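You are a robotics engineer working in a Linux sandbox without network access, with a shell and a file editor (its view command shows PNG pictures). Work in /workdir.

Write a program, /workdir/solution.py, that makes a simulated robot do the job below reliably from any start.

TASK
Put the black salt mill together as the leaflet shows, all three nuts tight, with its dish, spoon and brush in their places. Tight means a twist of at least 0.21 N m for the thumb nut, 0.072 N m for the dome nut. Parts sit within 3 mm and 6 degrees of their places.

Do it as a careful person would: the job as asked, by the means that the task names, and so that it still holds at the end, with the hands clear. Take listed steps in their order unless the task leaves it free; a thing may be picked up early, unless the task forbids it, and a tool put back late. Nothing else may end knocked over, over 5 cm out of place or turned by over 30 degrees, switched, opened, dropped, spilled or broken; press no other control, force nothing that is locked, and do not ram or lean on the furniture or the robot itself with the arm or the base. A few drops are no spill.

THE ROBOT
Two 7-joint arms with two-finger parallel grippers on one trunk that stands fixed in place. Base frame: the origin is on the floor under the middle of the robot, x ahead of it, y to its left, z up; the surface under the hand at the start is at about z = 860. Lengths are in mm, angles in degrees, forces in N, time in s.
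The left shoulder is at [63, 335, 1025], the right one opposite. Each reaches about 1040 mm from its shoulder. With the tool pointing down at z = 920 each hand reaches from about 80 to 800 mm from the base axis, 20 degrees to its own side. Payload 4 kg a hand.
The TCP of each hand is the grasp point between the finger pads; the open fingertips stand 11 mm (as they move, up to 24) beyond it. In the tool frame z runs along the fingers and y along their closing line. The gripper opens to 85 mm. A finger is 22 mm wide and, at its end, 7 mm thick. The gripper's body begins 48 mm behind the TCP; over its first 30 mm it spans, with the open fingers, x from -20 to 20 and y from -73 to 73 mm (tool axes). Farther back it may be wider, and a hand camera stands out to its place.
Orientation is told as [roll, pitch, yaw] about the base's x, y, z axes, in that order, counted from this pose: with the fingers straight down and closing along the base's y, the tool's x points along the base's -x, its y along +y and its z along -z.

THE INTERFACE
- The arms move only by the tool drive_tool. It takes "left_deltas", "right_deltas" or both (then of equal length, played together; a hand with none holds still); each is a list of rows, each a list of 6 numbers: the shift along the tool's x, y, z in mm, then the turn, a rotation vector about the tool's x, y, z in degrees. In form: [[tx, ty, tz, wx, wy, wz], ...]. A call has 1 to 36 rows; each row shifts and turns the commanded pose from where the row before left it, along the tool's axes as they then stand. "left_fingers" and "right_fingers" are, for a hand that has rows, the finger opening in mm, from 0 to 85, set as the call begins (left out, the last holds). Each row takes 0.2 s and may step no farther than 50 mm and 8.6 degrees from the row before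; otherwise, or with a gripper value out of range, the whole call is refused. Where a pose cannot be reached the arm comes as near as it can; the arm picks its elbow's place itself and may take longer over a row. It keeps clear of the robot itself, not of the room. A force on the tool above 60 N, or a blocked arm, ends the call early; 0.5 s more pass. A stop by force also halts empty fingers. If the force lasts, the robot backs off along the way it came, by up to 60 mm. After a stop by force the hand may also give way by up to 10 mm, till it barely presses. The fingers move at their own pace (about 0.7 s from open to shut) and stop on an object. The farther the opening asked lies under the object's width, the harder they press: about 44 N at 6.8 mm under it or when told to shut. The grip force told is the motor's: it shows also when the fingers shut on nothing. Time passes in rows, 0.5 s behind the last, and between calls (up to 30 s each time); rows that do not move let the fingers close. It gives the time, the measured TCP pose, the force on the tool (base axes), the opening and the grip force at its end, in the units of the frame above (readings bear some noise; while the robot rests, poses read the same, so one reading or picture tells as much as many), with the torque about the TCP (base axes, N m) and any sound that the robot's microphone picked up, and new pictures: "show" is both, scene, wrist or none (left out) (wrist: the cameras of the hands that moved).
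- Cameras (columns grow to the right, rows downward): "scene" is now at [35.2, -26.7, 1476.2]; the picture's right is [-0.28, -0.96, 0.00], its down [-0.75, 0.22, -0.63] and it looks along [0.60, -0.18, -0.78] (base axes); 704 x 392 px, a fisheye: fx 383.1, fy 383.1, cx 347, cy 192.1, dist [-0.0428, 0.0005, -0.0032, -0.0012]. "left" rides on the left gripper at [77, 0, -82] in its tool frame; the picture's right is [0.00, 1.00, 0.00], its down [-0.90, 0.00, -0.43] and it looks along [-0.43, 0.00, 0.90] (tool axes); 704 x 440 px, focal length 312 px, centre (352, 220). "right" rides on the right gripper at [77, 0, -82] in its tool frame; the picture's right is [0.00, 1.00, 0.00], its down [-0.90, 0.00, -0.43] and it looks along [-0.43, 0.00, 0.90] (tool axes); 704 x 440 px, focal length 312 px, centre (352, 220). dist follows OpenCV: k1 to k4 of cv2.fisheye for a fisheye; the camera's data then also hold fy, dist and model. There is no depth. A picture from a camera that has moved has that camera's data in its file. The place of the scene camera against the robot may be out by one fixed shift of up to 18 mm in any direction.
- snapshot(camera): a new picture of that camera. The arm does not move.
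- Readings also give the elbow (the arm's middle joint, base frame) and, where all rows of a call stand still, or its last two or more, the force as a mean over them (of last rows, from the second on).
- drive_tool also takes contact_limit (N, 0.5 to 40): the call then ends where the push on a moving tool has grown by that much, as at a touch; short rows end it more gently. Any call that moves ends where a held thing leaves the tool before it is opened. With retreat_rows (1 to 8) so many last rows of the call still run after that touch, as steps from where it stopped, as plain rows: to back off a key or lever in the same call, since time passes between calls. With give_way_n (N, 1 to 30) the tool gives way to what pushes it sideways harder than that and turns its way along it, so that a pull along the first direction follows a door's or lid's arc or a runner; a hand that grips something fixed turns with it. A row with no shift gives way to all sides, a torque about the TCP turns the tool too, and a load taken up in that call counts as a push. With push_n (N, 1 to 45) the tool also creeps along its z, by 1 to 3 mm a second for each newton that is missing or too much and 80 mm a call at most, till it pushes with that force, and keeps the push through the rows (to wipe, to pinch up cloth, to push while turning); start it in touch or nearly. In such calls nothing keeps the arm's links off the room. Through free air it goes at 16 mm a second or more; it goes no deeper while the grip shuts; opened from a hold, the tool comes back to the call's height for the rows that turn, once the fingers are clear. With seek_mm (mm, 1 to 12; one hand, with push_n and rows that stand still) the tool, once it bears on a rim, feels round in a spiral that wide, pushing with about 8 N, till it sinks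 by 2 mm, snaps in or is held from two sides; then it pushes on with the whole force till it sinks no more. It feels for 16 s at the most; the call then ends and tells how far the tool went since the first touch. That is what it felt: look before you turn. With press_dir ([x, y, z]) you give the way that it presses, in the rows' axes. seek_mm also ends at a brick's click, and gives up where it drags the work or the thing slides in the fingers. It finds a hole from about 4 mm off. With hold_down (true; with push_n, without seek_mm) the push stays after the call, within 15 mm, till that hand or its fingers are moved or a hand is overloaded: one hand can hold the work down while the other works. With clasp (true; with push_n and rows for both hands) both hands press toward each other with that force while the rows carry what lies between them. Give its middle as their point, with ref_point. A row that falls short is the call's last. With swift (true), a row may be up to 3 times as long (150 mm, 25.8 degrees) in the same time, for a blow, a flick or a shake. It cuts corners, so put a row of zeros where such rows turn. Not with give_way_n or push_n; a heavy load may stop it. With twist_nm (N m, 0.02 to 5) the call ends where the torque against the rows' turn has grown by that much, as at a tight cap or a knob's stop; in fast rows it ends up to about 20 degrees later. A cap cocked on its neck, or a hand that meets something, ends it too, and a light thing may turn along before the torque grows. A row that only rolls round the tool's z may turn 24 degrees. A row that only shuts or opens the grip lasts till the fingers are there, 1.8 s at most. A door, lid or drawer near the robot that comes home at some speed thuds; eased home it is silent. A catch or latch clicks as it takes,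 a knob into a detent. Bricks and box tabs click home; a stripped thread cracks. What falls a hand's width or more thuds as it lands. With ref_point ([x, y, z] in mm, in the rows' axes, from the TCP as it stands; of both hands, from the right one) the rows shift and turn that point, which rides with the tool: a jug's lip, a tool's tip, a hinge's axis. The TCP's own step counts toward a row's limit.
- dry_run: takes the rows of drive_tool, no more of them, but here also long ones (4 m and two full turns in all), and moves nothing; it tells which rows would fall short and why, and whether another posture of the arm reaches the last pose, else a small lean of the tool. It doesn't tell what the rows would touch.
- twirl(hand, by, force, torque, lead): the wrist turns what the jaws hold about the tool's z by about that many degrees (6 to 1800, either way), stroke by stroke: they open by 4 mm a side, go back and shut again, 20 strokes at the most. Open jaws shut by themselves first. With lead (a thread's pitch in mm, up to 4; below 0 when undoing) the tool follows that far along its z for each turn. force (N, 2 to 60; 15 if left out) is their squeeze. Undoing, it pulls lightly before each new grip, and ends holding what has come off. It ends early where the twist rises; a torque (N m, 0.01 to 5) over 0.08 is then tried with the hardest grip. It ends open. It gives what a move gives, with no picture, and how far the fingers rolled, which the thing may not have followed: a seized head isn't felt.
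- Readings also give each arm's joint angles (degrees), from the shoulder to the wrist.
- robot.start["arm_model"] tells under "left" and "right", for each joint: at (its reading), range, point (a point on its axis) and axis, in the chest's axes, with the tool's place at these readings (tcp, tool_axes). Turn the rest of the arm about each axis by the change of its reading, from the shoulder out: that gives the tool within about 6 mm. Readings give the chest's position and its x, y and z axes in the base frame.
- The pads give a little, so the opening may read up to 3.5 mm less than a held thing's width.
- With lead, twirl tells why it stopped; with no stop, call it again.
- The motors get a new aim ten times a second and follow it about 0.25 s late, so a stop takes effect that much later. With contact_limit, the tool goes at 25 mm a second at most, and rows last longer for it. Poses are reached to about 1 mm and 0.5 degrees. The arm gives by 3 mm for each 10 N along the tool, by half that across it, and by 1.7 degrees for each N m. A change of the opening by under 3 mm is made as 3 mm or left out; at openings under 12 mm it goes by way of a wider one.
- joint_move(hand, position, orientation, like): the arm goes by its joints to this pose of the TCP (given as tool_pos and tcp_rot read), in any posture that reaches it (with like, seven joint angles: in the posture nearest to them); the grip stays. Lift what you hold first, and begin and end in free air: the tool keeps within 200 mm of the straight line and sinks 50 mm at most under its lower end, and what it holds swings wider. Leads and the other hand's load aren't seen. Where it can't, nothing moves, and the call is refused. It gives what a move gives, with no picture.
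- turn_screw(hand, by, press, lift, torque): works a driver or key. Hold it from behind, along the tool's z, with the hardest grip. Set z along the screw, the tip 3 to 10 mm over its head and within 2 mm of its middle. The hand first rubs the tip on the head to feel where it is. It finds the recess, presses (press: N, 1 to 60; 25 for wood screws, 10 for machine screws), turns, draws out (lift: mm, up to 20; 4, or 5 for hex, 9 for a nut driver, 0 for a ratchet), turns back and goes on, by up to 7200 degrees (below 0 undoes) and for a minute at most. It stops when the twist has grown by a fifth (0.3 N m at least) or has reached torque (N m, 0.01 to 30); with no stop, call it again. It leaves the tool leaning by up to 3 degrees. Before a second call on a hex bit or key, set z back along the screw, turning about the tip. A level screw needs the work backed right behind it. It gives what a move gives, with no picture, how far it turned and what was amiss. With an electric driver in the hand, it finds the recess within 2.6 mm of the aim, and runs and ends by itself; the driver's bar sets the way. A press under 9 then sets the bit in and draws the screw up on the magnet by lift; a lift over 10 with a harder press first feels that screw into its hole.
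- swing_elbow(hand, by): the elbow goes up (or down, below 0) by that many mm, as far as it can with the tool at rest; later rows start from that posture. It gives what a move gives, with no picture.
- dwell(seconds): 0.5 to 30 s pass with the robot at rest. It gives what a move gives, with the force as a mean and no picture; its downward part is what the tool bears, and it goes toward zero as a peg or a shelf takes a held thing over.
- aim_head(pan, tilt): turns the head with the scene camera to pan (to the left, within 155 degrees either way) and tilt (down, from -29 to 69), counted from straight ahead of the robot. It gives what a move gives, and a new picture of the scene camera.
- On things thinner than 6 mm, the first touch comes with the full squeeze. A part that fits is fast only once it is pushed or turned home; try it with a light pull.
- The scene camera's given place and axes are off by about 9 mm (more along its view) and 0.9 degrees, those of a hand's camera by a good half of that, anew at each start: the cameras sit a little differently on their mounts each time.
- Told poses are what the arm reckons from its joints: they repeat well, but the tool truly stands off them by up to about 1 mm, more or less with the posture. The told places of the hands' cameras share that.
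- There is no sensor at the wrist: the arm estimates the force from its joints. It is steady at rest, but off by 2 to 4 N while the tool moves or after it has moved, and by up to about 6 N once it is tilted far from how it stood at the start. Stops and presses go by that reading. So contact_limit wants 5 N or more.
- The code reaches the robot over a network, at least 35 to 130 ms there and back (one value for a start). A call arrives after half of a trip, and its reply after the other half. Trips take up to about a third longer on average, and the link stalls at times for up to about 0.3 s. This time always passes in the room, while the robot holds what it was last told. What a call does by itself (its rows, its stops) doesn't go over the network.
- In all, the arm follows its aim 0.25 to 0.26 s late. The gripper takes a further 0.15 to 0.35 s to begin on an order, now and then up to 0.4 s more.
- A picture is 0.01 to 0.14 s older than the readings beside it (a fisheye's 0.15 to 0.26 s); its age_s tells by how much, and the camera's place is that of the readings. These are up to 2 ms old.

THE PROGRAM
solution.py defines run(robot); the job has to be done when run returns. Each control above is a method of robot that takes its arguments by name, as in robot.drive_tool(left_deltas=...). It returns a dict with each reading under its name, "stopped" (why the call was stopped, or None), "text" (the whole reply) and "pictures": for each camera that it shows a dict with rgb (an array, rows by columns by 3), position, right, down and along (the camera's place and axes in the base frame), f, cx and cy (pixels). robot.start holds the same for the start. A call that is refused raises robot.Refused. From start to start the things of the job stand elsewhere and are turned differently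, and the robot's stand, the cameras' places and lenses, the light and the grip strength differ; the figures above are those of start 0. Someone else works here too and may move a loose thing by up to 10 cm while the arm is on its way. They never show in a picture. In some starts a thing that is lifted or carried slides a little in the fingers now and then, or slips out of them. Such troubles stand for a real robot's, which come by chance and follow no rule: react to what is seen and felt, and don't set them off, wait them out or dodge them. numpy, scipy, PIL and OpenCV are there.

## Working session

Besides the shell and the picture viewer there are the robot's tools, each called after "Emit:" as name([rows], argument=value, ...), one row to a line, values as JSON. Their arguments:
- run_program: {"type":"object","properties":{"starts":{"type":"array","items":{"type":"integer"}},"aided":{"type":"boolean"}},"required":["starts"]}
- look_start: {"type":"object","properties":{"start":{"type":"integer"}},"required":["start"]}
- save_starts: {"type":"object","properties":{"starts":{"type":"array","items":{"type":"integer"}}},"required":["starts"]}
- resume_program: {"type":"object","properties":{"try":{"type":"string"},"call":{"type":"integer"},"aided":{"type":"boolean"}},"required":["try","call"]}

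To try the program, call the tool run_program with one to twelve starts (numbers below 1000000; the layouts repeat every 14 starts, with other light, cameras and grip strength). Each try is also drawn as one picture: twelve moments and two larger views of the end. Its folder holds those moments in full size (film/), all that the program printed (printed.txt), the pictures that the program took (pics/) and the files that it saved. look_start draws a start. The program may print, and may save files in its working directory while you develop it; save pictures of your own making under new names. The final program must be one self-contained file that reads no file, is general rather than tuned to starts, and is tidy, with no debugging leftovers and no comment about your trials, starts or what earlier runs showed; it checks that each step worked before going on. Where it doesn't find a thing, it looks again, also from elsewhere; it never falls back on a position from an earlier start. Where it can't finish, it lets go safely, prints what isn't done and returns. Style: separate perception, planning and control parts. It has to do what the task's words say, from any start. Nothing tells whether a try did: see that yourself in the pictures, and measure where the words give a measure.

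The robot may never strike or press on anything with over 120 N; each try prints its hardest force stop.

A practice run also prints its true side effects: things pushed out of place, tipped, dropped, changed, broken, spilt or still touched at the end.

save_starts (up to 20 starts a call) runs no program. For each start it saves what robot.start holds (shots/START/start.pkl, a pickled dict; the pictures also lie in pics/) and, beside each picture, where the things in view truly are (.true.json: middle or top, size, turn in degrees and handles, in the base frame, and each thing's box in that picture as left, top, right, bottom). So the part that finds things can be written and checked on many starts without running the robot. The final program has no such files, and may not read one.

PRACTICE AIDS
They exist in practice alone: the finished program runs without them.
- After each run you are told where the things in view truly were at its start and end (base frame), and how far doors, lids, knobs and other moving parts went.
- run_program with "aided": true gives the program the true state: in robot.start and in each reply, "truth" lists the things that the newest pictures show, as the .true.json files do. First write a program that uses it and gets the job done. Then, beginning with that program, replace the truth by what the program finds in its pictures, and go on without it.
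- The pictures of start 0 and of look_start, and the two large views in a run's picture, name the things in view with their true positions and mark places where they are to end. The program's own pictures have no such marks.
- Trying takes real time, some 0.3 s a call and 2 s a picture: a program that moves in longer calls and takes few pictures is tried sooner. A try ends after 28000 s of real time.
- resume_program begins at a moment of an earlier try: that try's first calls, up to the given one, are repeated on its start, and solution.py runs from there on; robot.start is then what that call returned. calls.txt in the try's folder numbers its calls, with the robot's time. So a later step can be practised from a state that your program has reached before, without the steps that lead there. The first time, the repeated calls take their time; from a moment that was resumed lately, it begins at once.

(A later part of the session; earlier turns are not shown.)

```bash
        arm.glide(*thinned(path, len(path.p) // 2 + 1)[1:], fingers=opening)

    def back_out(self, arm):
        """Rises as the reach allows and goes to wait in an easy posture."""
        risen = arm.aim
        while risen.p[2] < self.bench.table + 290:
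            risen = risen.shifted(40 * Z)
            risen = arm.reach.eased(risen, risen.p)
            arm.move(risen)
        arm.relax(parking_pose(arm.side, Bench.NOMINAL_HEIGHT))

    def can_follow(self, hand, poses):
        arm = self.use(hand)
        return arm.can_follow(thinned(arm.reach.sweep(arm.aim, poses[0], twist=arm.twist), 12)[1:] + poses[1:])

    # ---- looking

    def survey(self):
        """Looks over the whole table, each time from somewhat different places."""
        views, offset = [], (0, 30, -30)[self.bench.surveys % 3]
        for hand in SIDE:
            arm = self.use(hand)
            for pose in survey_poses(arm.side, self.bench.table, offset):
                self.travel(arm, arm.reach.eased(pose, pose.p), 85)
                views.append(arm.look())
        self.bench.survey(views)
        DEV(self, "SURVEY", self.bench.table, self.bench.missing, bodies=self.bench.beside())
        if not self.bench.base:
            raise Mishap("the base is not to be seen")

    def inspect(self, target, hand=None, twists=(-100, 0, 100)):
        """Close views of a place from several sides."""
        arm, room, views = self.use(hand or self.nearest_hand(target)), Room(self.bench), []
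        for twist in sorted(twists, reverse=bool(arm.twist > 0)):
            self.travel(arm, room.viewpoint(arm.reach, target, twist), 85)
            views.append(arm.look())
        return views

    def locate(self, kind, near=None):
        """A loose part of this kind, just seen from close by."""
        for searched in (False, True):
            known = [body for body in self.bench.loose if body.kind == kind]
            for body in sorted(known, key=lambda body: not body.upright if near is None else norm(body.middle - near)):
                found = self.bench.recognise(body, self.inspect(body.middle))
                DEV(self, "LOCATE", kind, bodies=[body] + ([found] if found else []))
                if found:
                    return found
                break
            if searched:
                raise Mishap(f"the {kind} is not to be seen")
            self.survey()

    # ---- handling

    def pick(self, body, plan):
        """Takes a loose part as planned. Returns the arm that then holds it."""
        arm, tool = self.use(plan.hand), plan.pick.tool
        DEV(self, "PLAN", body.kind, plan=plan)
        standoff = 25 * way_out(tool)
        self.travel(arm, tool.shifted(standoff), plan.pick.opening)
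        for _ in range(2):
            motion, share = fit([body], [arm.look()], SHIFTING, self.bench.beside(body))
            DEV(self, "  pre", motion.p, share, body.score)
            if share < 0.2:
                raise Mishap(f"the {body.kind} is no longer where it was")
            arm.creep((motion @ tool).shifted(standoff))
        body.pose = motion @ body.pose
        arm.creep(motion @ tool)
        arm.set_fingers(plan.grasp.width - 10)
        DEV(self, "  gripped", arm.opening, plan.grasp.width, arm=arm)
        if abs(arm.opening - plan.grasp.width) > 3.5:
            arm.set_fingers(plan.pick.opening)
            raise Mishap(f"the fingers did not close on the {body.kind}")
        self.bench.loose.remove(body)
        arm.load = Load.taken(body, arm.look(), self.bench.beside())
        DEV(self, "  taken", load=arm.load, planned=plan.grasp.tool.inverse())
        arm.glide(arm.aim.shifted(25 * Z), step=5, contact_limit=25)
        return arm

    def check_load(self, arm, view):
        """Takes note if the part has slid in the fingers. Returns whether it has."""
        slid = arm.load.update(view, self.bench.mill)
        DEV(self, "  load", slid, load=arm.load)
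        if slid:
            print(f"The {arm.load.kind} slid in the fingers.")
        return slid

    def release(self, arm, opening):
        """Lets go and rises. Returns the part as the fingers left it."""
        arm.move(Pose((*arm.aim.p[:2], max(arm.aim.p[2], arm.pose.p[2])), arm.aim.R))
        body, arm.load = Body(arm.load.kind, arm.pose @ arm.load.hold), None
        arm.set_fingers(opening)
        arm.move(arm.aim.shifted(20 * way_out(arm.aim)), step=6)
        return body

    def set_down(self, arm, target, stance):
        """Puts the held part on the table or a board."""
        self.travel(arm, stance.tool.shifted(15 * Z))
        self.check_load(arm, arm.look())
        tool = arm.load.tool_for(target, stance.tool)
        arm.glide(Pose((*tool.p[:2], arm.aim.p[2]), tool.R))
        arm.feel(tool.shifted(-5 * Z))
        DEV(self, "  set down", arm.pose.p - tool.p, arm=arm)
        body = self.release(arm, stance.opening)
        self.bench.loose.insert(0, stood_up(body, self.bench.ground) or body)

    def empty_hands(self):
        """Puts down what a hand still holds."""
        for arm in self.arms.values():
            if arm.load:
                held = Body(arm.load.kind, arm.pose @ arm.load.hold)
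                stance = Planner(self.bench, held, [arm.reach], self.can_follow).anywhere(arm.load.grasp)
                if not stance:
                    raise Mishap(f"there is no place to put the {held.kind}")
                self.set_down(arm, stance.tool @ arm.load.hold, stance)

    def move_aside(self, body):
        """Puts a part on a free spot, upright if it can. Returns it as it is then seen."""
        plan = Planner(self.bench, body, self.reaches, self.can_follow).aside()
        if not plan:
            raise Mishap(f"the {body.kind} cannot be taken as it lies")
        self.set_down(self.pick(body, plan), plan.target, plan.place)
        return self.locate(body.kind, plan.target.p)

    def clear_around_base(self):
        """Tipped parts next to the base are stood up elsewhere while there is still room around them."""
        for body in list(self.bench.loose):
            if not body.upright and body.kind not in UTENSILS and norm(body.middle - self.bench.base.pose.p) < 170:
                self.move_aside(self.locate(body.kind, body.middle))

    def draw_base_near(self):
        """Draws the base by its brass ring to where all three nuts can be turned from above."""
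        self.look_at_mill(self.bench.base.pose.p)
        shift = base_shift(self.bench, self.reaches)
        DEV(self, "SHIFT", shift)
        if shift is not None:
            middle = self.bench.base.pose((0, 0, PLATE_TOP))
            arm = self.use(self.nearest_hand(middle))
            tool = min((Pose(middle + (fingertip(RING_WIDTH) + 1.2) * Z, facing(heading(shift) + side * 90))
                        for side in (-1, 1)), key=arm.reach.strain)
            self.travel(arm, arm.reach.eased(tool.shifted(90 * Z), tool.p + 70 * Z), RING_WIDTH + 7)
            arm.creep(tool)
            arm.set_fingers(RING_WIDTH - 4)
            DEV(self, "  ring", arm=arm)
            arm.move(tool.shifted(shift), step=4, contact_limit=35)
            self.bench.move_mill(Pose((arm.pose.p - tool.p) * (1, 1, 0)))
            DEV(self, "  drawn", arm=arm)
            arm.set_fingers(RING_WIDTH + 10)
            arm.move(arm.aim.shifted(20 * Z), step=6)
            self.look_at_mill(self.bench.base.pose.p)

    # ---- mounting

    def look_at_mill(self, target, hand=None, others=()):
        """Views of a place on the mill, after making sure where the mill stands."""
        views = self.inspect(target, hand, (-70, 70))
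        share = self.bench.track_mill(views, others)
        DEV(self, "  mill", share, bodies=[self.bench.base])
        if share < MILL_IN_PLACE:
            self.survey()
            raise Mishap("the mill is no longer where it was")
        return views

    def mount(self, step):
        """Brings a part to its seat."""
        body = self.locate(step.kind)
        for _ in range(5):
            plan = Planner(self.bench, body, self.reaches, self.can_follow).to_seat(self.bench.seats(step))
            if plan:
                break
            body = self.move_aside(body)
        else:
            raise Mishap(f"the {step.kind} cannot be brought to the mill")
        within = self.bench.seat(step).inverse() @ plan.target
        arm = self.pick(body, plan)
        self.travel(arm, plan.place.tool.shifted((step.entry + 15) * Z))
        for height in (step.entry + 5, step.entry + 3):
            view = arm.look()
            self.check_load(arm, view)
            share = self.bench.track_mill([view], [Body(step.kind, view.tool @ arm.load.hold)])
            DEV(self, "  hover", share, bodies=[self.bench.base], arm=arm)
            if share < MILL_IN_PLACE:
                self.empty_hands()
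                self.look_at_mill(self.bench.seat(step).p)
                raise Mishap("the mill did not show under the hand")
            tool = arm.load.tool_for(self.bench.seat(step) @ within, plan.place.tool)
            arm.glide(Pose((*tool.p[:2], arm.aim.p[2]), tool.R), step=10)
            arm.creep(tool.shifted(height * Z))
        self.insert(arm, step, tool)
        self.confirm(step, self.release(arm, plan.place.opening), arm.hand)

    def insert(self, arm, step, tool):
        """Lowers the held part into its seat, and feels for the way in where it catches."""
        def height():
            return arm.pose.p[2] - tool.p[2] - (step.thread.run if step.thread else 0)

        for radius in (2.5, 2.5, 4, None):
            arm.feel(Pose((*arm.aim.p[:2], tool.p[2] - 4), arm.aim.R), 6)
            DEV(self, "  down", height(), arm.pose.p - tool.p, arm=arm)
            if height() < 2.5 or not radius:
                break
            arm.press_down(seek_mm=radius)
            DEV(self, "  seek", height(), arm.pose.p - tool.p, arm=arm)
            for angle in (12, -24, 42, -60, 78, -96) if step.kind == "crank" else ():
                if 2.5 < height() < 12:
                    arm.press_down(arm.aim.turned(turn(angle * Z), (arm.aim @ arm.load.hold).p))
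                    DEV(self, "  wiggle", angle, height(), arm.pose.p - tool.p, arm=arm)
            if height() < 2.5:
                break
        if height() > max(step.entry / 2, 2.5):
            arm.glide(arm.aim.shifted(10 * Z), step=4)
            raise Mishap(f"the {step.kind} did not go in")

    def confirm(self, step, body, hand):
        """Makes sure by looking that a part sits in its place."""
        self.bench.loose.append(body)
        views = self.look_at_mill(body.middle, hand)
        self.bench.loose.remove(body)
        seated = self.bench.seated(step, body, views)
        DEV(self, "CONFIRM", step.kind, seated, bodies=self.bench.mill[-1:])
        if not seated:
            raise Mishap(f"the {step.kind} does not sit in its place")

    # ---- nuts

    def reach_nut(self, step):
        """Brings open fingers around a nut from above. Returns the arm and the pose for the nut run home."""
        foot = self.bench.seat(step).p
        arm = self.arms[hand_for_nut(self.reaches, step.kind, foot).hand]
        home = over_nut(step.kind, foot, arm.reach.yaw_for(foot, 0))
        tool = home.shifted((self.bench.mounted[step].pose.p[2] - foot[2]) * Z)
        self.travel(arm, arm.reach.eased(tool.shifted(50 * Z), tool.p + 30 * Z), PINCHES[step.kind][0].width + 16)
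        before = self.bench.base.pose
        if self.bench.track_mill([arm.look()]) < MILL_IN_PLACE:
            raise Mishap("the mill did not show under the hand")
        motion = self.bench.base.pose @ before.inverse()
        arm.creep(motion @ tool)
        return arm, motion @ home

    def block_crank(self, arm, turning):
        """Holds the shut fingers in the crank's way."""
        for tool in crank_stops(self.bench, arm.reach, turning)[:25]:
            outside = tool.shifted(-50 * tool.z)
            if self.can_follow(arm.hand, [outside.shifted(50 * Z), outside, tool]):
                self.travel(arm, outside, 0)
                arm.creep(outside)
                arm.creep(tool)
                DEV(self, "  block", tool.p, tool.z, tool.x, arm=arm)
                return
        raise Mishap("no hand can hold the crank")

    def tighten(self, step):
        """Runs a nut down until it takes its torque, twice over, and sees that it is home."""
        foot = self.bench.seat(step).p
        hand = hand_for_nut(self.reaches, step.kind, foot).hand
        helpers = [arm for arm in self.arms.values() if arm.hand != hand and step.guide == "shaft"]
        for helper in helpers:
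            self.block_crank(helper, over_nut(step.kind, foot, 0))
        if not helpers:
            self.use(hand)
        arm, home = self.reach_nut(step)
        stops, thread = 0, step.thread
        for _ in range(8):
            reply = arm.twirl(60 if stops else 1800, force=thread.squeeze, torque=thread.torque, lead=thread.pitch)
            DEV(self, "  twirl", arm.pose.p - home.p, reply.get("fingers rolled"), arm=arm)
            stops = stops + 1 if "rose to the torque" in str(reply["stopped"]) else 0
            arm.move(Pose((*home.p[:2], max(arm.aim.p[2], home.p[2])), swing(arm.aim.z, -Z) @ arm.aim.R))
            if stops == 2:
                break
        self.leave_nut(arm)
        for helper in helpers:
            helper.move(helper.aim.shifted(-50 * helper.aim.z), step=8)
        views = self.look_at_mill(foot, hand) if not helpers else self.look_at_crank(hand)
        seated = self.bench.seated(step, self.bench.mounted[step], views, home=True)
        DEV(self, "TIGHT", stops, seated, bodies=[self.bench.mounted[step]])
        if stops < 2 or not seated:
            raise Mishap(f"the {step.kind} is not tight yet")
        self.tight.add(step)

    def leave_nut(self, arm):
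        risen = arm.aim.shifted(40 * Z)
        arm.move(arm.reach.eased(risen, risen.p - 20 * Z), step=8)

    def look_at_crank(self, hand):
        views = self.inspect(self.bench.part("crank").pose.p, hand, (-70, 70))
        self.bench.track_crank(views)
        share = self.bench.track_mill(views)
        DEV(self, "  crank", share, bodies=[self.bench.part("crank")])
        return views

    def point_crank(self, bearing, leeway):
        """Turns the crank, by the tight dome nut, to a bearing on the mill."""
        step = next(step for step in LEAFLET if step.kind == "dome nut")
        for _ in range(4):
            wrong = wrap(heading(self.bench.part("crank").pose.x) - heading(self.bench.base.pose.x) - bearing)
            DEV(self, "POINT", bearing, wrong)
            if abs(wrong) < leeway:
                return
            self.use(hand_for_nut(self.reaches, step.kind, self.bench.seat(step).p).hand)
            arm, _ = self.reach_nut(step)
            arm.twirl(wrong if abs(wrong) > 6 else wrong + 360, force=step.thread.squeeze)
            self.leave_nut(arm)
            self.look_at_crank(arm.hand)
        raise Mishap("the crank does not point the right way")

    def finish(self):
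        """Lets go of everything, takes the hands aside and tells what is not done."""
        self.empty_hands()
        for arm in self.arms.values():
            self.park(arm)
        undone = [f"{step.kind} not mounted" for step in LEAFLET if step not in self.bench.mounted]
        undone += [f"{step.kind} not tight" for step in self.bench.mounted if step.thread and step not in self.tight]
        print("Not done: " + ", ".join(undone) + "." if undone else "The mill is put together.")


def run(robot):
    job = Job(robot)
    try:
        job.run()
    except Mishap as mishap:
        print(f"Giving up: {mishap}.")
    job.finish()
EOF
cd dev && python - <<'EOF'
from ed import *
sub('22','PLATE_TOP, STUD_X, CUP_X, CUP_Y, CRANK_ARM = 14.0, 68.0, 45.0, 54.0, 57.0','PLATE_TOP, RING_WIDTH, STUD_X, CUP_X, CUP_Y, CRANK_ARM = 14.0, 67.4, 68.0, 45.0, 54.0, 57.0')
sub('22','tube(BRASS, 33.7, 29.8','tube(BRASS, RING_WIDTH / 2, 29.8')
sub('39','''        self.base, self.mounted = None, {}
''','''        self.base, self.mounted = None, {}
        self.surveys = 0
''')
sub('39','''        matches = match_features(views)
''','''        self.surveys += 1
        matches = match_features(views)
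''')
sub('39','''    def survey(self, views):''','''    def seats(self, step):
        """The seat in each turn that fits; the shaft's square takes the crank four ways."""
        return [self.seat(step) @ Pose(R=turn(angle * Z)) for angle in range(0, 360, 90 if step.kind == "crank" else 360)]

    def survey(self, views):''')
sub('39','''    def recognise(self, body, views):''','''    def track_crank(self, views):
        """Finds how far the shaft has turned, with the crank and its grip."""
        rotor = [body for body in self.mill if body.kind in ("crank", "grip")]
        axis, fits = self.part("shaft").pose.p, []
        others = self.beside(*rotor)
        for angle in range(0, 360, 10):
            spin = Pose().turned(turn(angle * Z), axis)
            motion, share = fit(moved(rotor, spin), views, stiffness((3, 3, 1.5), (2, 2, 5)), others)
            fits.append((share, motion @ spin))
        motion = max(fits, key=lambda pair: pair[0])[1]
        for body in rotor:
            body.pose = motion @ body.pose
        shaft = self.part("shaft")
        shaft.pose = Pose(axis, turn(heading(self.part("crank").pose.x) * Z))

    def seated(self, step, body, views, home=False):
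        """Whether the views show a part, last known as this body, in its seat. If so it is part of the mill."""
        seat = self.seat(step).shifted(step.thread.run * Z if step.thread and not home else 0)
        if not is_round(step.kind) or step.kind == "shaft":
            seat = seat @ Pose(R=turn((heading(body.pose.x) - heading(seat.x)) * Z))
        others = self.beside(body)
        free = refit(Body(step.kind, seat), views, stiffness(2, 4), others)
        miss, lean = seat.local(free.middle) - free.shape.middle, angle_between(free.pose.z, seat.z)
        DEV(None, "  seated", free.score, miss, lean)
        if free.score < 0.2 or norm(miss) > 3 or lean > 7:
            return False
        upright = refit(Body(step.kind, seat), views, SLIDING, others)
        self.mounted[step] = free if step.kind in ("crank", "grip") else upright
        return True

    def recognise(self, body, views):''')
sub('39','''MILL_IN_PLACE = 0.35


''','''@dataclass
class Load:
    """A part between the fingers: its pose in the tool's frame, and that pose as the hand's camera makes it out."""

    kind: str
    width: float
    hold: Pose
    seen: Pose

    @classmethod
    def taken(cls, body, view, others):
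        """The load from a view of the part, gripped but still at its place."""
        prior = stiffness((2, 2, 0.1), (0.2, 0.2, 2)) if body.upright else stiffness((2, 2, 0.7), 2)
        body = refit(body, [view], prior, others)
        seen = refit(body, [view], cls._between_pads(view), others)
        return cls(body.kind, view.opening, view.tool.inverse() @ body.pose, view.tool.inverse() @ seen.pose)

    @staticmethod
    def _between_pads(view):
        return stiffness((5, 0.1, 5), (0.1, 6, 0.1), view.tool.R)

    @property
    def grasp(self):
        return Grasp(self.kind, self.hold.inverse(), self.width)

    def update(self, view, others):
        """Follows a slide in the fingers. Returns whether there was one."""
        fits = [refit(Body(self.kind, view.tool @ self.seen.shifted(shift)), [view], self._between_pads(view), others)
                for shift in (0 * Z, 4 * Z, 8 * Z, 4 * X, -4 * X)]
        best = max(fits, key=lambda body: body.score * (1.15 if body is fits[0] else 1))
        seen, cloud = view.tool.inverse() @ best.pose, SHAPES[self.kind].cloud
        DEV(None, "  slide", [b.score for b in fits], (seen(cloud) - self.seen(cloud)).mean(0), turn_vector(seen.R @ self.seen.R.T)[1], norm(view.project(view.tool(seen(cloud))) - view.project(view.tool(self.seen(cloud)))).mean())
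        if norm(view.project(view.tool(seen(cloud))) - view.project(view.tool(self.seen(cloud)))).mean() < 2:
            return False
        self.hold, self.seen = seen @ self.seen.inverse() @ self.hold, seen
        return True

    def tool_for(self, target, planned):
        """The tool's pose that puts the part at a target, turned as planned if the part is round."""
        tool = target @ self.hold.inverse()
        if is_round(self.kind):
            tool = tool.turned(turn(dot(turn_vector(planned.R @ tool.R.T), target.z) * target.z), target.p)
        return tool


''')
sub('39','class Bench:','''# The share of its outline that has to show for the mill to count as seen.
MILL_IN_PLACE = 0.3


class Bench:''')
cut('44','    def aside(self):','def thinned(','''    def resting_places(self, tilt):
        """Poses of the body at a tilt on the handiest free spots, and what each costs."""
        kind, shoulders = self.body.kind, np.array([reach.shoulder for reach in self.reaches])
        spots, spare = self.room.free_spots(min(self.body.shape.radius, 50))
        away = norm((spots[:, None] - shoulders)[..., :2])
        awkward = away.max(1) / 20 if self.body.upright else np.maximum(np.abs(away.min(1) - 560) - 50, 0) / 30
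        costs = awkward + 40 / np.minimum(spare, 40) + norm(spots - self.body.middle) / 100
        chosen = []
        for k in np.argsort(costs):
            if len(chosen) < 10 and all(norm(spots[k] - spots[j]) > 45 for j in chosen):
                chosen.append(k)
        yaws = range(-45, 46, 15) if tilt % 180 else range(0, 1 if is_round(kind) else 360, 15)
        return ([resting(kind, spots[k], tilt, heading(shoulders[away[k].argmin()] - spots[k]) + yaw)
                 for k in chosen for yaw in yaws], np.repeat(costs[chosen], len(yaws)))

    def aside(self):
        """To a free spot, and as much nearer to standing upright as one grasp allows."""
        for tilt in self.tilts_to_try():
            targets, costs = self.resting_places(tilt)
            plan = targets and self.transfer(targets, costs)
            if plan:
                return plan
        return None

    def anywhere(self, grasp):
        """A stance in which the body, held in this grasp, can be put down."""
        for tilt in [0, 90, 180, 70, 50][self.body.kind in UTENSILS:]:
            targets, costs = self.resting_places(tilt)
            stance = targets and self.best_stance(self.options(self.reaches[0], stack(targets), grasp, costs), grasp)
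            if stance:
                return stance
        return None


''')
sub('44','''            picks = self.options(reach, self.start, grasp, np.zeros(1))
            places = picks and self.options(reach, targets, grasp, costs)
            pick = places and self.best_stance(picks, grasp)''','''            picks = self.options(reach, self.start, grasp, np.zeros(1))
            places = picks and self.options(reach, targets, grasp, costs)
            pick = places and grasp.fits and self.best_stance(picks, grasp)''')
EOF
cat > trace.py <<'EOF'


# ---- dev tracing
import sys,pickle,time,os,traceback
NAMES={'mill base':'base','small glass dish':'dish','wooden pillar':'pillar','wooden bridge':'bridge','burr ring':'burr ring','burr shaft':'shaft','glass hopper':'hopper','hopper cover':'cover','spacer ring':'spacer','iron crank':'crank','wooden grip':'grip','salt spoon':'spoon','burr brush':'brush','thumb nut':'thumb nut','dome nut':'dome nut'}
class _T: log=None; job=None; calls=0; pics=0; views=[]; truth=[]; t0=time.time(); states={}
def _f(x):
    if isinstance(x,(float,np.floating)): return f'{x:.2f}'.rstrip('0').rstrip('.') if abs(x)<1 else f'{x:.1f}'
    if isinstance(x,(np.ndarray,list,tuple)): return '['+' '.join(_f(y) for y in x)+']'
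    return str(x)
def _body(b):
    s=f'{b.kind}{_f(b.middle)} t{b.tilt:.0f}'+(f' y{heading(b.pose.x):.1f}' if b.shape.period else '')+f' s{b.score:.2f}'
    T=[t for t in _T.truth if NAMES.get(t['name'])==b.kind]
    if T:
        t=min(T,key=lambda t:norm(b.middle-t['centre'])); s+=f" (true d{_f(np.round(np.array(t['centre'])-b.middle))} t{t['tilt']}"+(f" y{t['yaw']})" if b.shape.period else ')')
    return s
def DEV(job,tag,*a,bodies=(),arm=None,plan=None,load=None,planned=None):
    if not _T.log: return
    job=_T.job; st=job.arms['left'].link.state if job else {'clock':0}
    out=[f"{st['clock']:.0f} c{_T.calls} p{_T.pics}",tag,*map(_f,a),*(['\n      '*(tag=='SURVEY')+_body(b) for b in bodies])]
    if arm: out.append(f"| off{_f(arm.pose.p-arm.aim.p)} F{_f(arm.told('wrist_force'))} w{arm.opening} {(st.get('stopped') or '')[:28]}")
    if plan:
        r=job.arms[plan.hand].reach
        f=lambda s:f"{_f(s.tool.p.round().astype(int))} l{angle_between(s.tool.z,-Z)*np.sign(s.tool.x[2]):.0f} w{_f(r.wrist(s.tool).round().astype(int))} o{s.opening-plan.grasp.width:.0f} c{s.cost:.1f}"
        out.append(f"{plan.hand} w{plan.grasp.width} g{plan.grasp.cost:.1f} | {f(plan.pick)} | {f(plan.place)} ->tilt{angle_between(plan.target.z,Z):.0f}")
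    if planned:
        m=SHAPES[load.kind].middle
        out.append(f"hold-plan{_f(load.hold(m)-planned(m))} {_f(turn_vector(swing(planned.z,load.hold.z)))} seen-hold{_f(load.seen(m)-load.hold(m))} {_f(turn_vector(load.seen.R@load.hold.R.T)[1])}")
    if tag=='  load' and not a[0]: return
    print(*out,file=_T.log,flush=True)
    if job and tag[0]!=' ' or tag in('  taken','  hover'):
        _T.states[_T.calls]=pickle.dumps((job.bench,{h:(x.lens,x.load,x._aim) for h,x in job.arms.items()},job.tight)) if False else None
        os.makedirs('st',exist_ok=True)
        b=job.bench; big=(b.top,b.plain,b.walls)
        if tag=='SURVEY' or not os.path.exists(f'st/big{b.surveys}.pkl'): pickle.dump(big,open(f'st/big{b.surveys}.pkl','wb'))
        b.top=b.plain=b.walls=None
        pickle.dump(dict(bench=b,arms={h:(x.lens,x.load,x._aim) for h,x in job.arms.items()},job={k:v for k,v in vars(job).items() if k not in('arms','reaches','bench')},plan=plan,bodies=bodies),open(f'st/{_T.calls}.pkl','wb'))
        b.top,b.plain,b.walls=big
        pickle.dump(_T.views,open('st/views.pkl','wb'))
_call,_look,_init,_run=Link.call,Arm.look,Job.__init__,run
def _call2(self,name,**kw):
    _T.calls+=1; r=_call(self,name,**kw)
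    if name=='snapshot': _T.pics+=1; _T.truth=r.get('truth',[])
    odd=[l for l in r.get('text','').split('\n') if any(w in l for w in('sound','heard','thud','crack','click'))]
    if odd: DEV(None,'  SOUND',odd)
    if name=='dry_run' and 'every row' not in r['text']: DEV(None,'  dry',r['text'].replace('\n',' ')[:200])
    return r
def _look2(self):
    v=_look(self); _T.views.append((_T.pics,_T.calls,self.hand,v.reading,v.opening,v.told,self.told('joint angles'),[t for t in _T.truth if t['name'] in NAMES])); return v
def _init2(self,robot):
    _init(self,robot); _T.job=self
    if robot.start['clock']>1:
        d,c=open('/workdir/dev/resume.txt').read().split(); s=pickle.load(open(f'/workdir/runs/{d}/st/{c}.pkl','rb'))
        b=self.bench=s['bench']; b.top,b.plain,b.walls=pickle.load(open(f'/workdir/runs/{d}/st/big{b.surveys}.pkl','rb')); vars(self).update(s['job'])
        for h,x in self.arms.items(): x.lens,x.load,x._aim=s['arms'][h]
def run(robot):
    Link.call,Arm.look,Job.__init__=_call2,_look2,_init2
    import types; m=sys.modules['sol']=types.ModuleType('sol'); vars(m).update({k:v for k,v in globals().items() if isinstance(v,type)})
    for v in list(vars(m).values()):
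        if isinstance(v,type) and v.__module__==__name__: v.__module__='sol'
    _T.log=open('log.txt','w')
    try: _run(robot)
    except Exception: traceback.print_exc(file=_T.log); _T.log.flush(); raise
    finally: DEV(None,'END real',time.time()-_T.t0,time.process_time())
EOF
cat > build.sh <<'EOF'
#!/bin/bash
# build.sh -> dev build with tracing; build.sh final -> clean file
cd /workdir; cat src/*.py dev/trace.py > dev/sol.py
if [ "$1" = final ]; then cat src/*.py | grep -v '^ *DEV(' > solution.py; else cat dev/sol.py "$@" > solution.py; fi
EOF
./build.sh; python -c "import sol"; env | grep -i thread; nproc; free -m
```

```text
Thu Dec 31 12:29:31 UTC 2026
2
               total        used        free      shared  buff/cache   available
Mem:            3987         366        3569          13         271        3620
Swap:              0           0           0
```

Emit:
run_program(starts=[4,2], aided=true)

```text
start 4: the program ran to its end; ended at 1345 s after 1026 calls; force stops 0; side effects: none; picture: runs/013_start4/film.png
truly, at the start (base frame, mm): mill base middle [534.0, 90.0, 908.0], turned -92.0 degrees; small glass dish middle [544.0, 277.0, 895.0], turned -166.0 degrees; wooden pillar middle [545.0, 464.0, 904.0], turned 33.0 degrees; wooden pillar middle [454.0, 331.0, 904.0], turned 81.0 degrees; wooden bridge middle [680.0, 402.0, 884.0], turned -83.0 degrees; burr ring middle [757.0, -169.0, 888.0], turned -32.0 degrees; burr shaft middle [720.0, -296.0, 913.0], turned -91.0 degrees; glass hopper middle [677.0, -127.0, 901.0], turned -133.0 degrees; hopper cover middle [562.0, -313.0, 886.0], turned -116.0 degrees; spacer ring middle [608.0, -210.0, 883.0], turned 57.0 degrees; iron crank middle [458.0, -278.0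, 884.0], turned 55.0 degrees; wooden grip middle [491.0, -139.0, 894.0], turned 66.0 degrees; salt spoon middle [593.0, 477.0, 917.0], turned -83.0 degrees; burr brush middle [600.0, 413.0, 913.0], turned -83.0 degrees; thumb nut middle [583.0, 365.0, 885.0], turned -85.0 degrees; thumb nut middle [492.0, 450.0, 885.0], turned 174.0 degrees
truly, at the end (base frame, mm): mill base middle [534.0, 90.0, 908.0], turned -92.0 degrees; small glass dish middle [525.0, 91.0, 892.0], turned -126.0 degrees; wooden pillar middle [527.0, 158.0, 900.0], turned -27.0 degrees; wooden pillar middle [522.0, 22.0, 900.0], turned 76.0 degrees; wooden bridge middle [526.0, 78.0, 962.0], turned -92.0 degrees; burr ring middle [757.0, -169.0, 888.0], turned -32.0 degrees; burr shaft middle [720.0, -296.0, 913.0], turned -91.0 degrees; glass hopper middle [677.0, -127.0, 901.0], turned -133.0 degrees; hopper cover middle [562.0, -313.0, 886.0], turned -116.0 degrees; iron crank middle [458.0, -278.0, 884.0], turned 55.0 degrees; wooden grip middle [491.0, -139.0, 894.0], turned 66.0 degrees; salt spoon middle [596.0, 475.0, 917.0], turned -83.0 degrees; burr brush middle [604.0, 411.0, 913.0], turned -83.0 degrees; thumb nut middle [587.0, 363.0, 885.0], turned -85.0 degrees; thumb nut middle [495.0, 449.0, 885.0], turned 174.0 degrees; dome nut middle [519.0, -191.0, 888.0], turned -106.0 degrees
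Trying again: the bridge slipped out of the fingers.
Trying again: the bridge is not to be seen.
Trying again: the bridge is not to be seen.
Trying again: the bridge is not to be seen.
Trying again: the bridge is not to be seen.
Trying again: the bridge is not to be seen.
Trying again: the bridge is not to be seen.
Trying again: the bridge is not to be seen.
Giving up: too many tries.
Not done: bridge not mounted, thumb nut not mounted, thumb nut not mounted, burr ring not mounted, shaft not mounted, hopper not mounted, cover not mounted, spacer not mounted, crank not mounted, grip not mounted, dome nut not mounted, spoon not mounted, brush not mounted.

start 2: the program crashed; ended at 673 s after 451 calls; force stops 0; side effects: sm bridge is still touched; picture: runs/013_start2/film.png
truly, at the start (base frame, mm): mill base middle [588.0, -53.0, 908.0], turned 145.0 degrees; small glass dish middle [462.0, 385.0, 889.0], turned -80.0 degrees; wooden pillar middle [600.0, 132.0, 904.0], turned 89.0 degrees; wooden pillar middle [448.0, 306.0, 904.0], turned 148.0 degrees; wooden bridge middle [689.0, 219.0, 884.0], turned -97.0 degrees; burr ring middle [756.0, -371.0, 888.0], turned -115.0 degrees; burr shaft middle [709.0, -423.0, 913.0], turned -92.0 degrees; glass hopper middle [627.0, -330.0, 901.0], turned 31.0 degrees; hopper cover middle [488.0, -292.0, 886.0], turned -93.0 degrees; spacer ring middle [625.0, -401.0, 883.0], turned 27.0 degrees; iron crank middle [574.0, -231.0, 892.0], turned -66.0 degrees; wooden grip middle [533.0, -443.0, 894.0], turned -82.0 degrees; salt spoon middle [622.0, 313.0, 917.0], turned -97.0 degrees; burr brush middle [614.0, 249.0, 913.0], turned -97.0 degrees; thumb nut middle [546.0, 368.0, 872.0], turned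 98.0 degrees; dome nut middle [703.0, -331.0, 888.0], turned -79.0 degrees
truly, at the end (base frame, mm): mill base middle [616.0, -72.0, 908.0], turned 142.0 degrees; small glass dish middle [622.0, -65.0, 892.0], turned 160.0 degrees; wooden pillar middle [676.0, -107.0, 900.0], turned 64.0 degrees; wooden pillar middle [569.0, -23.0, 900.0], turned -164.0 degrees; wooden bridge middle [594.0, -44.0, 978.0], turned 144.0 degrees; burr ring middle [756.0, -371.0, 888.0], turned -115.0 degrees; burr shaft middle [709.0, -423.0, 913.0], turned -92.0 degrees; glass hopper middle [627.0, -330.0, 901.0], turned 31.0 degrees; hopper cover middle [488.0, -292.0, 886.0], turned -93.0 degrees; iron crank middle [574.0, -231.0, 892.0], turned -66.0 degrees; wooden grip middle [533.0, -443.0, 894.0], turned -82.0 degrees; salt spoon middle [622.0, 313.0, 917.0], turned -97.0 degrees; burr brush middle [614.0, 249.0, 913.0], turned -97.0 degrees; dome nut middle [703.0, -331.0, 888.0], turned -79.0 degrees; salt mill leaflet middle [873.0, 30.0, 993.0], turned -88.0 degrees; mill frame board middle [582.0, 233.0, 869.0], turned -97.0 degrees
Trying again: the left hand did not get there: stopped in row 15 (left hand): the arm was blocked (forearm on something outside); the commanded pose is now the measured one.
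Trying again: the left hand did not get there: stopped in row 17 (left hand): the arm was blocked (hand on something outside); the commanded pose is now the measured one.
The bridge slid in the fingers.
Trying again: the left hand did not get there: stopped in row 16 (left hand): the arm was blocked (hand on something outside); the commanded pose is now the measured one.
The bridge slid in the fingers.
Trying again: the left hand did not get there: out of reach.
Trying again: there is no place to put the bridge.
Trying again: there is no place to put the bridge.
Trying again: there is no place to put the bridge.
Trying again: there is no place to put the bridge.
Giving up: too many tries.
Traceback (most recent call last):
  File "solution.py", line 2557, in run
    try: _run(robot)
         ~~~~^^^^^^^
  File "solution.py", line 2495, in run
    job.finish()
    ~~~~~~~~~~^^
  File "solution.py", line 2481, in finish
    self.empty_hands()
    ~~~~~~~~~~~~~~~~^^
  File "solution.py", line 2287, in empty_hands
    raise Mishap(f"there is no place to put the {held.kind}")
sol.Mishap: there is no place to put the bridge
```

```bash
cd /workdir; wc -l src/*.py dev/*.py; ls runs/013_start4
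```

```text
    17 src/00_head.py
   117 src/10_geometry.py
   239 src/20_solids.py
   129 src/22_parts.py
    76 src/25_gripper.py
   229 src/30_camera.py
    86 src/34_fit.py
   118 src/36_bench.py
   256 src/38_detect.py
   175 src/39_bench.py
   171 src/40_reach.py
   277 src/44_grasp.py
    59 src/46_nuts.py
   154 src/60_arm.py
   392 src/70_job.py
    69 dev/ba0.py
    31 dev/base.py
     7 dev/ed.py
    24 dev/hough.py
    13 dev/listtruth.py
    69 dev/load.py
    15 dev/mont.py
    13 dev/p1.py
    30 dev/p2.py
    20 dev/p3.py
     5 dev/p3b.py
    42 dev/p4.py
  2559 dev/sol.py
    15 dev/t1.py
    10 dev/t10.py
    19 dev/t11.py
    14 dev/t12.py
    17 dev/t13.py
    18 dev/t2.py
    18 dev/t3.py
    12 dev/t4.py
     4 dev/t5.py
    10 dev/t6.py
    15 dev/t7.py
    11 dev/t8.py
     7 dev/t9.py
    64 dev/trace.py
     8 dev/tri.py
    40 dev/tune.py
    73 dev/x0.py
    23 dev/x1.py
    32 dev/x2.py
    32 dev/x3.py
  5834 total
calls.txt
film
film.png
log.txt
pics
printed.txt
solution.py
st
```

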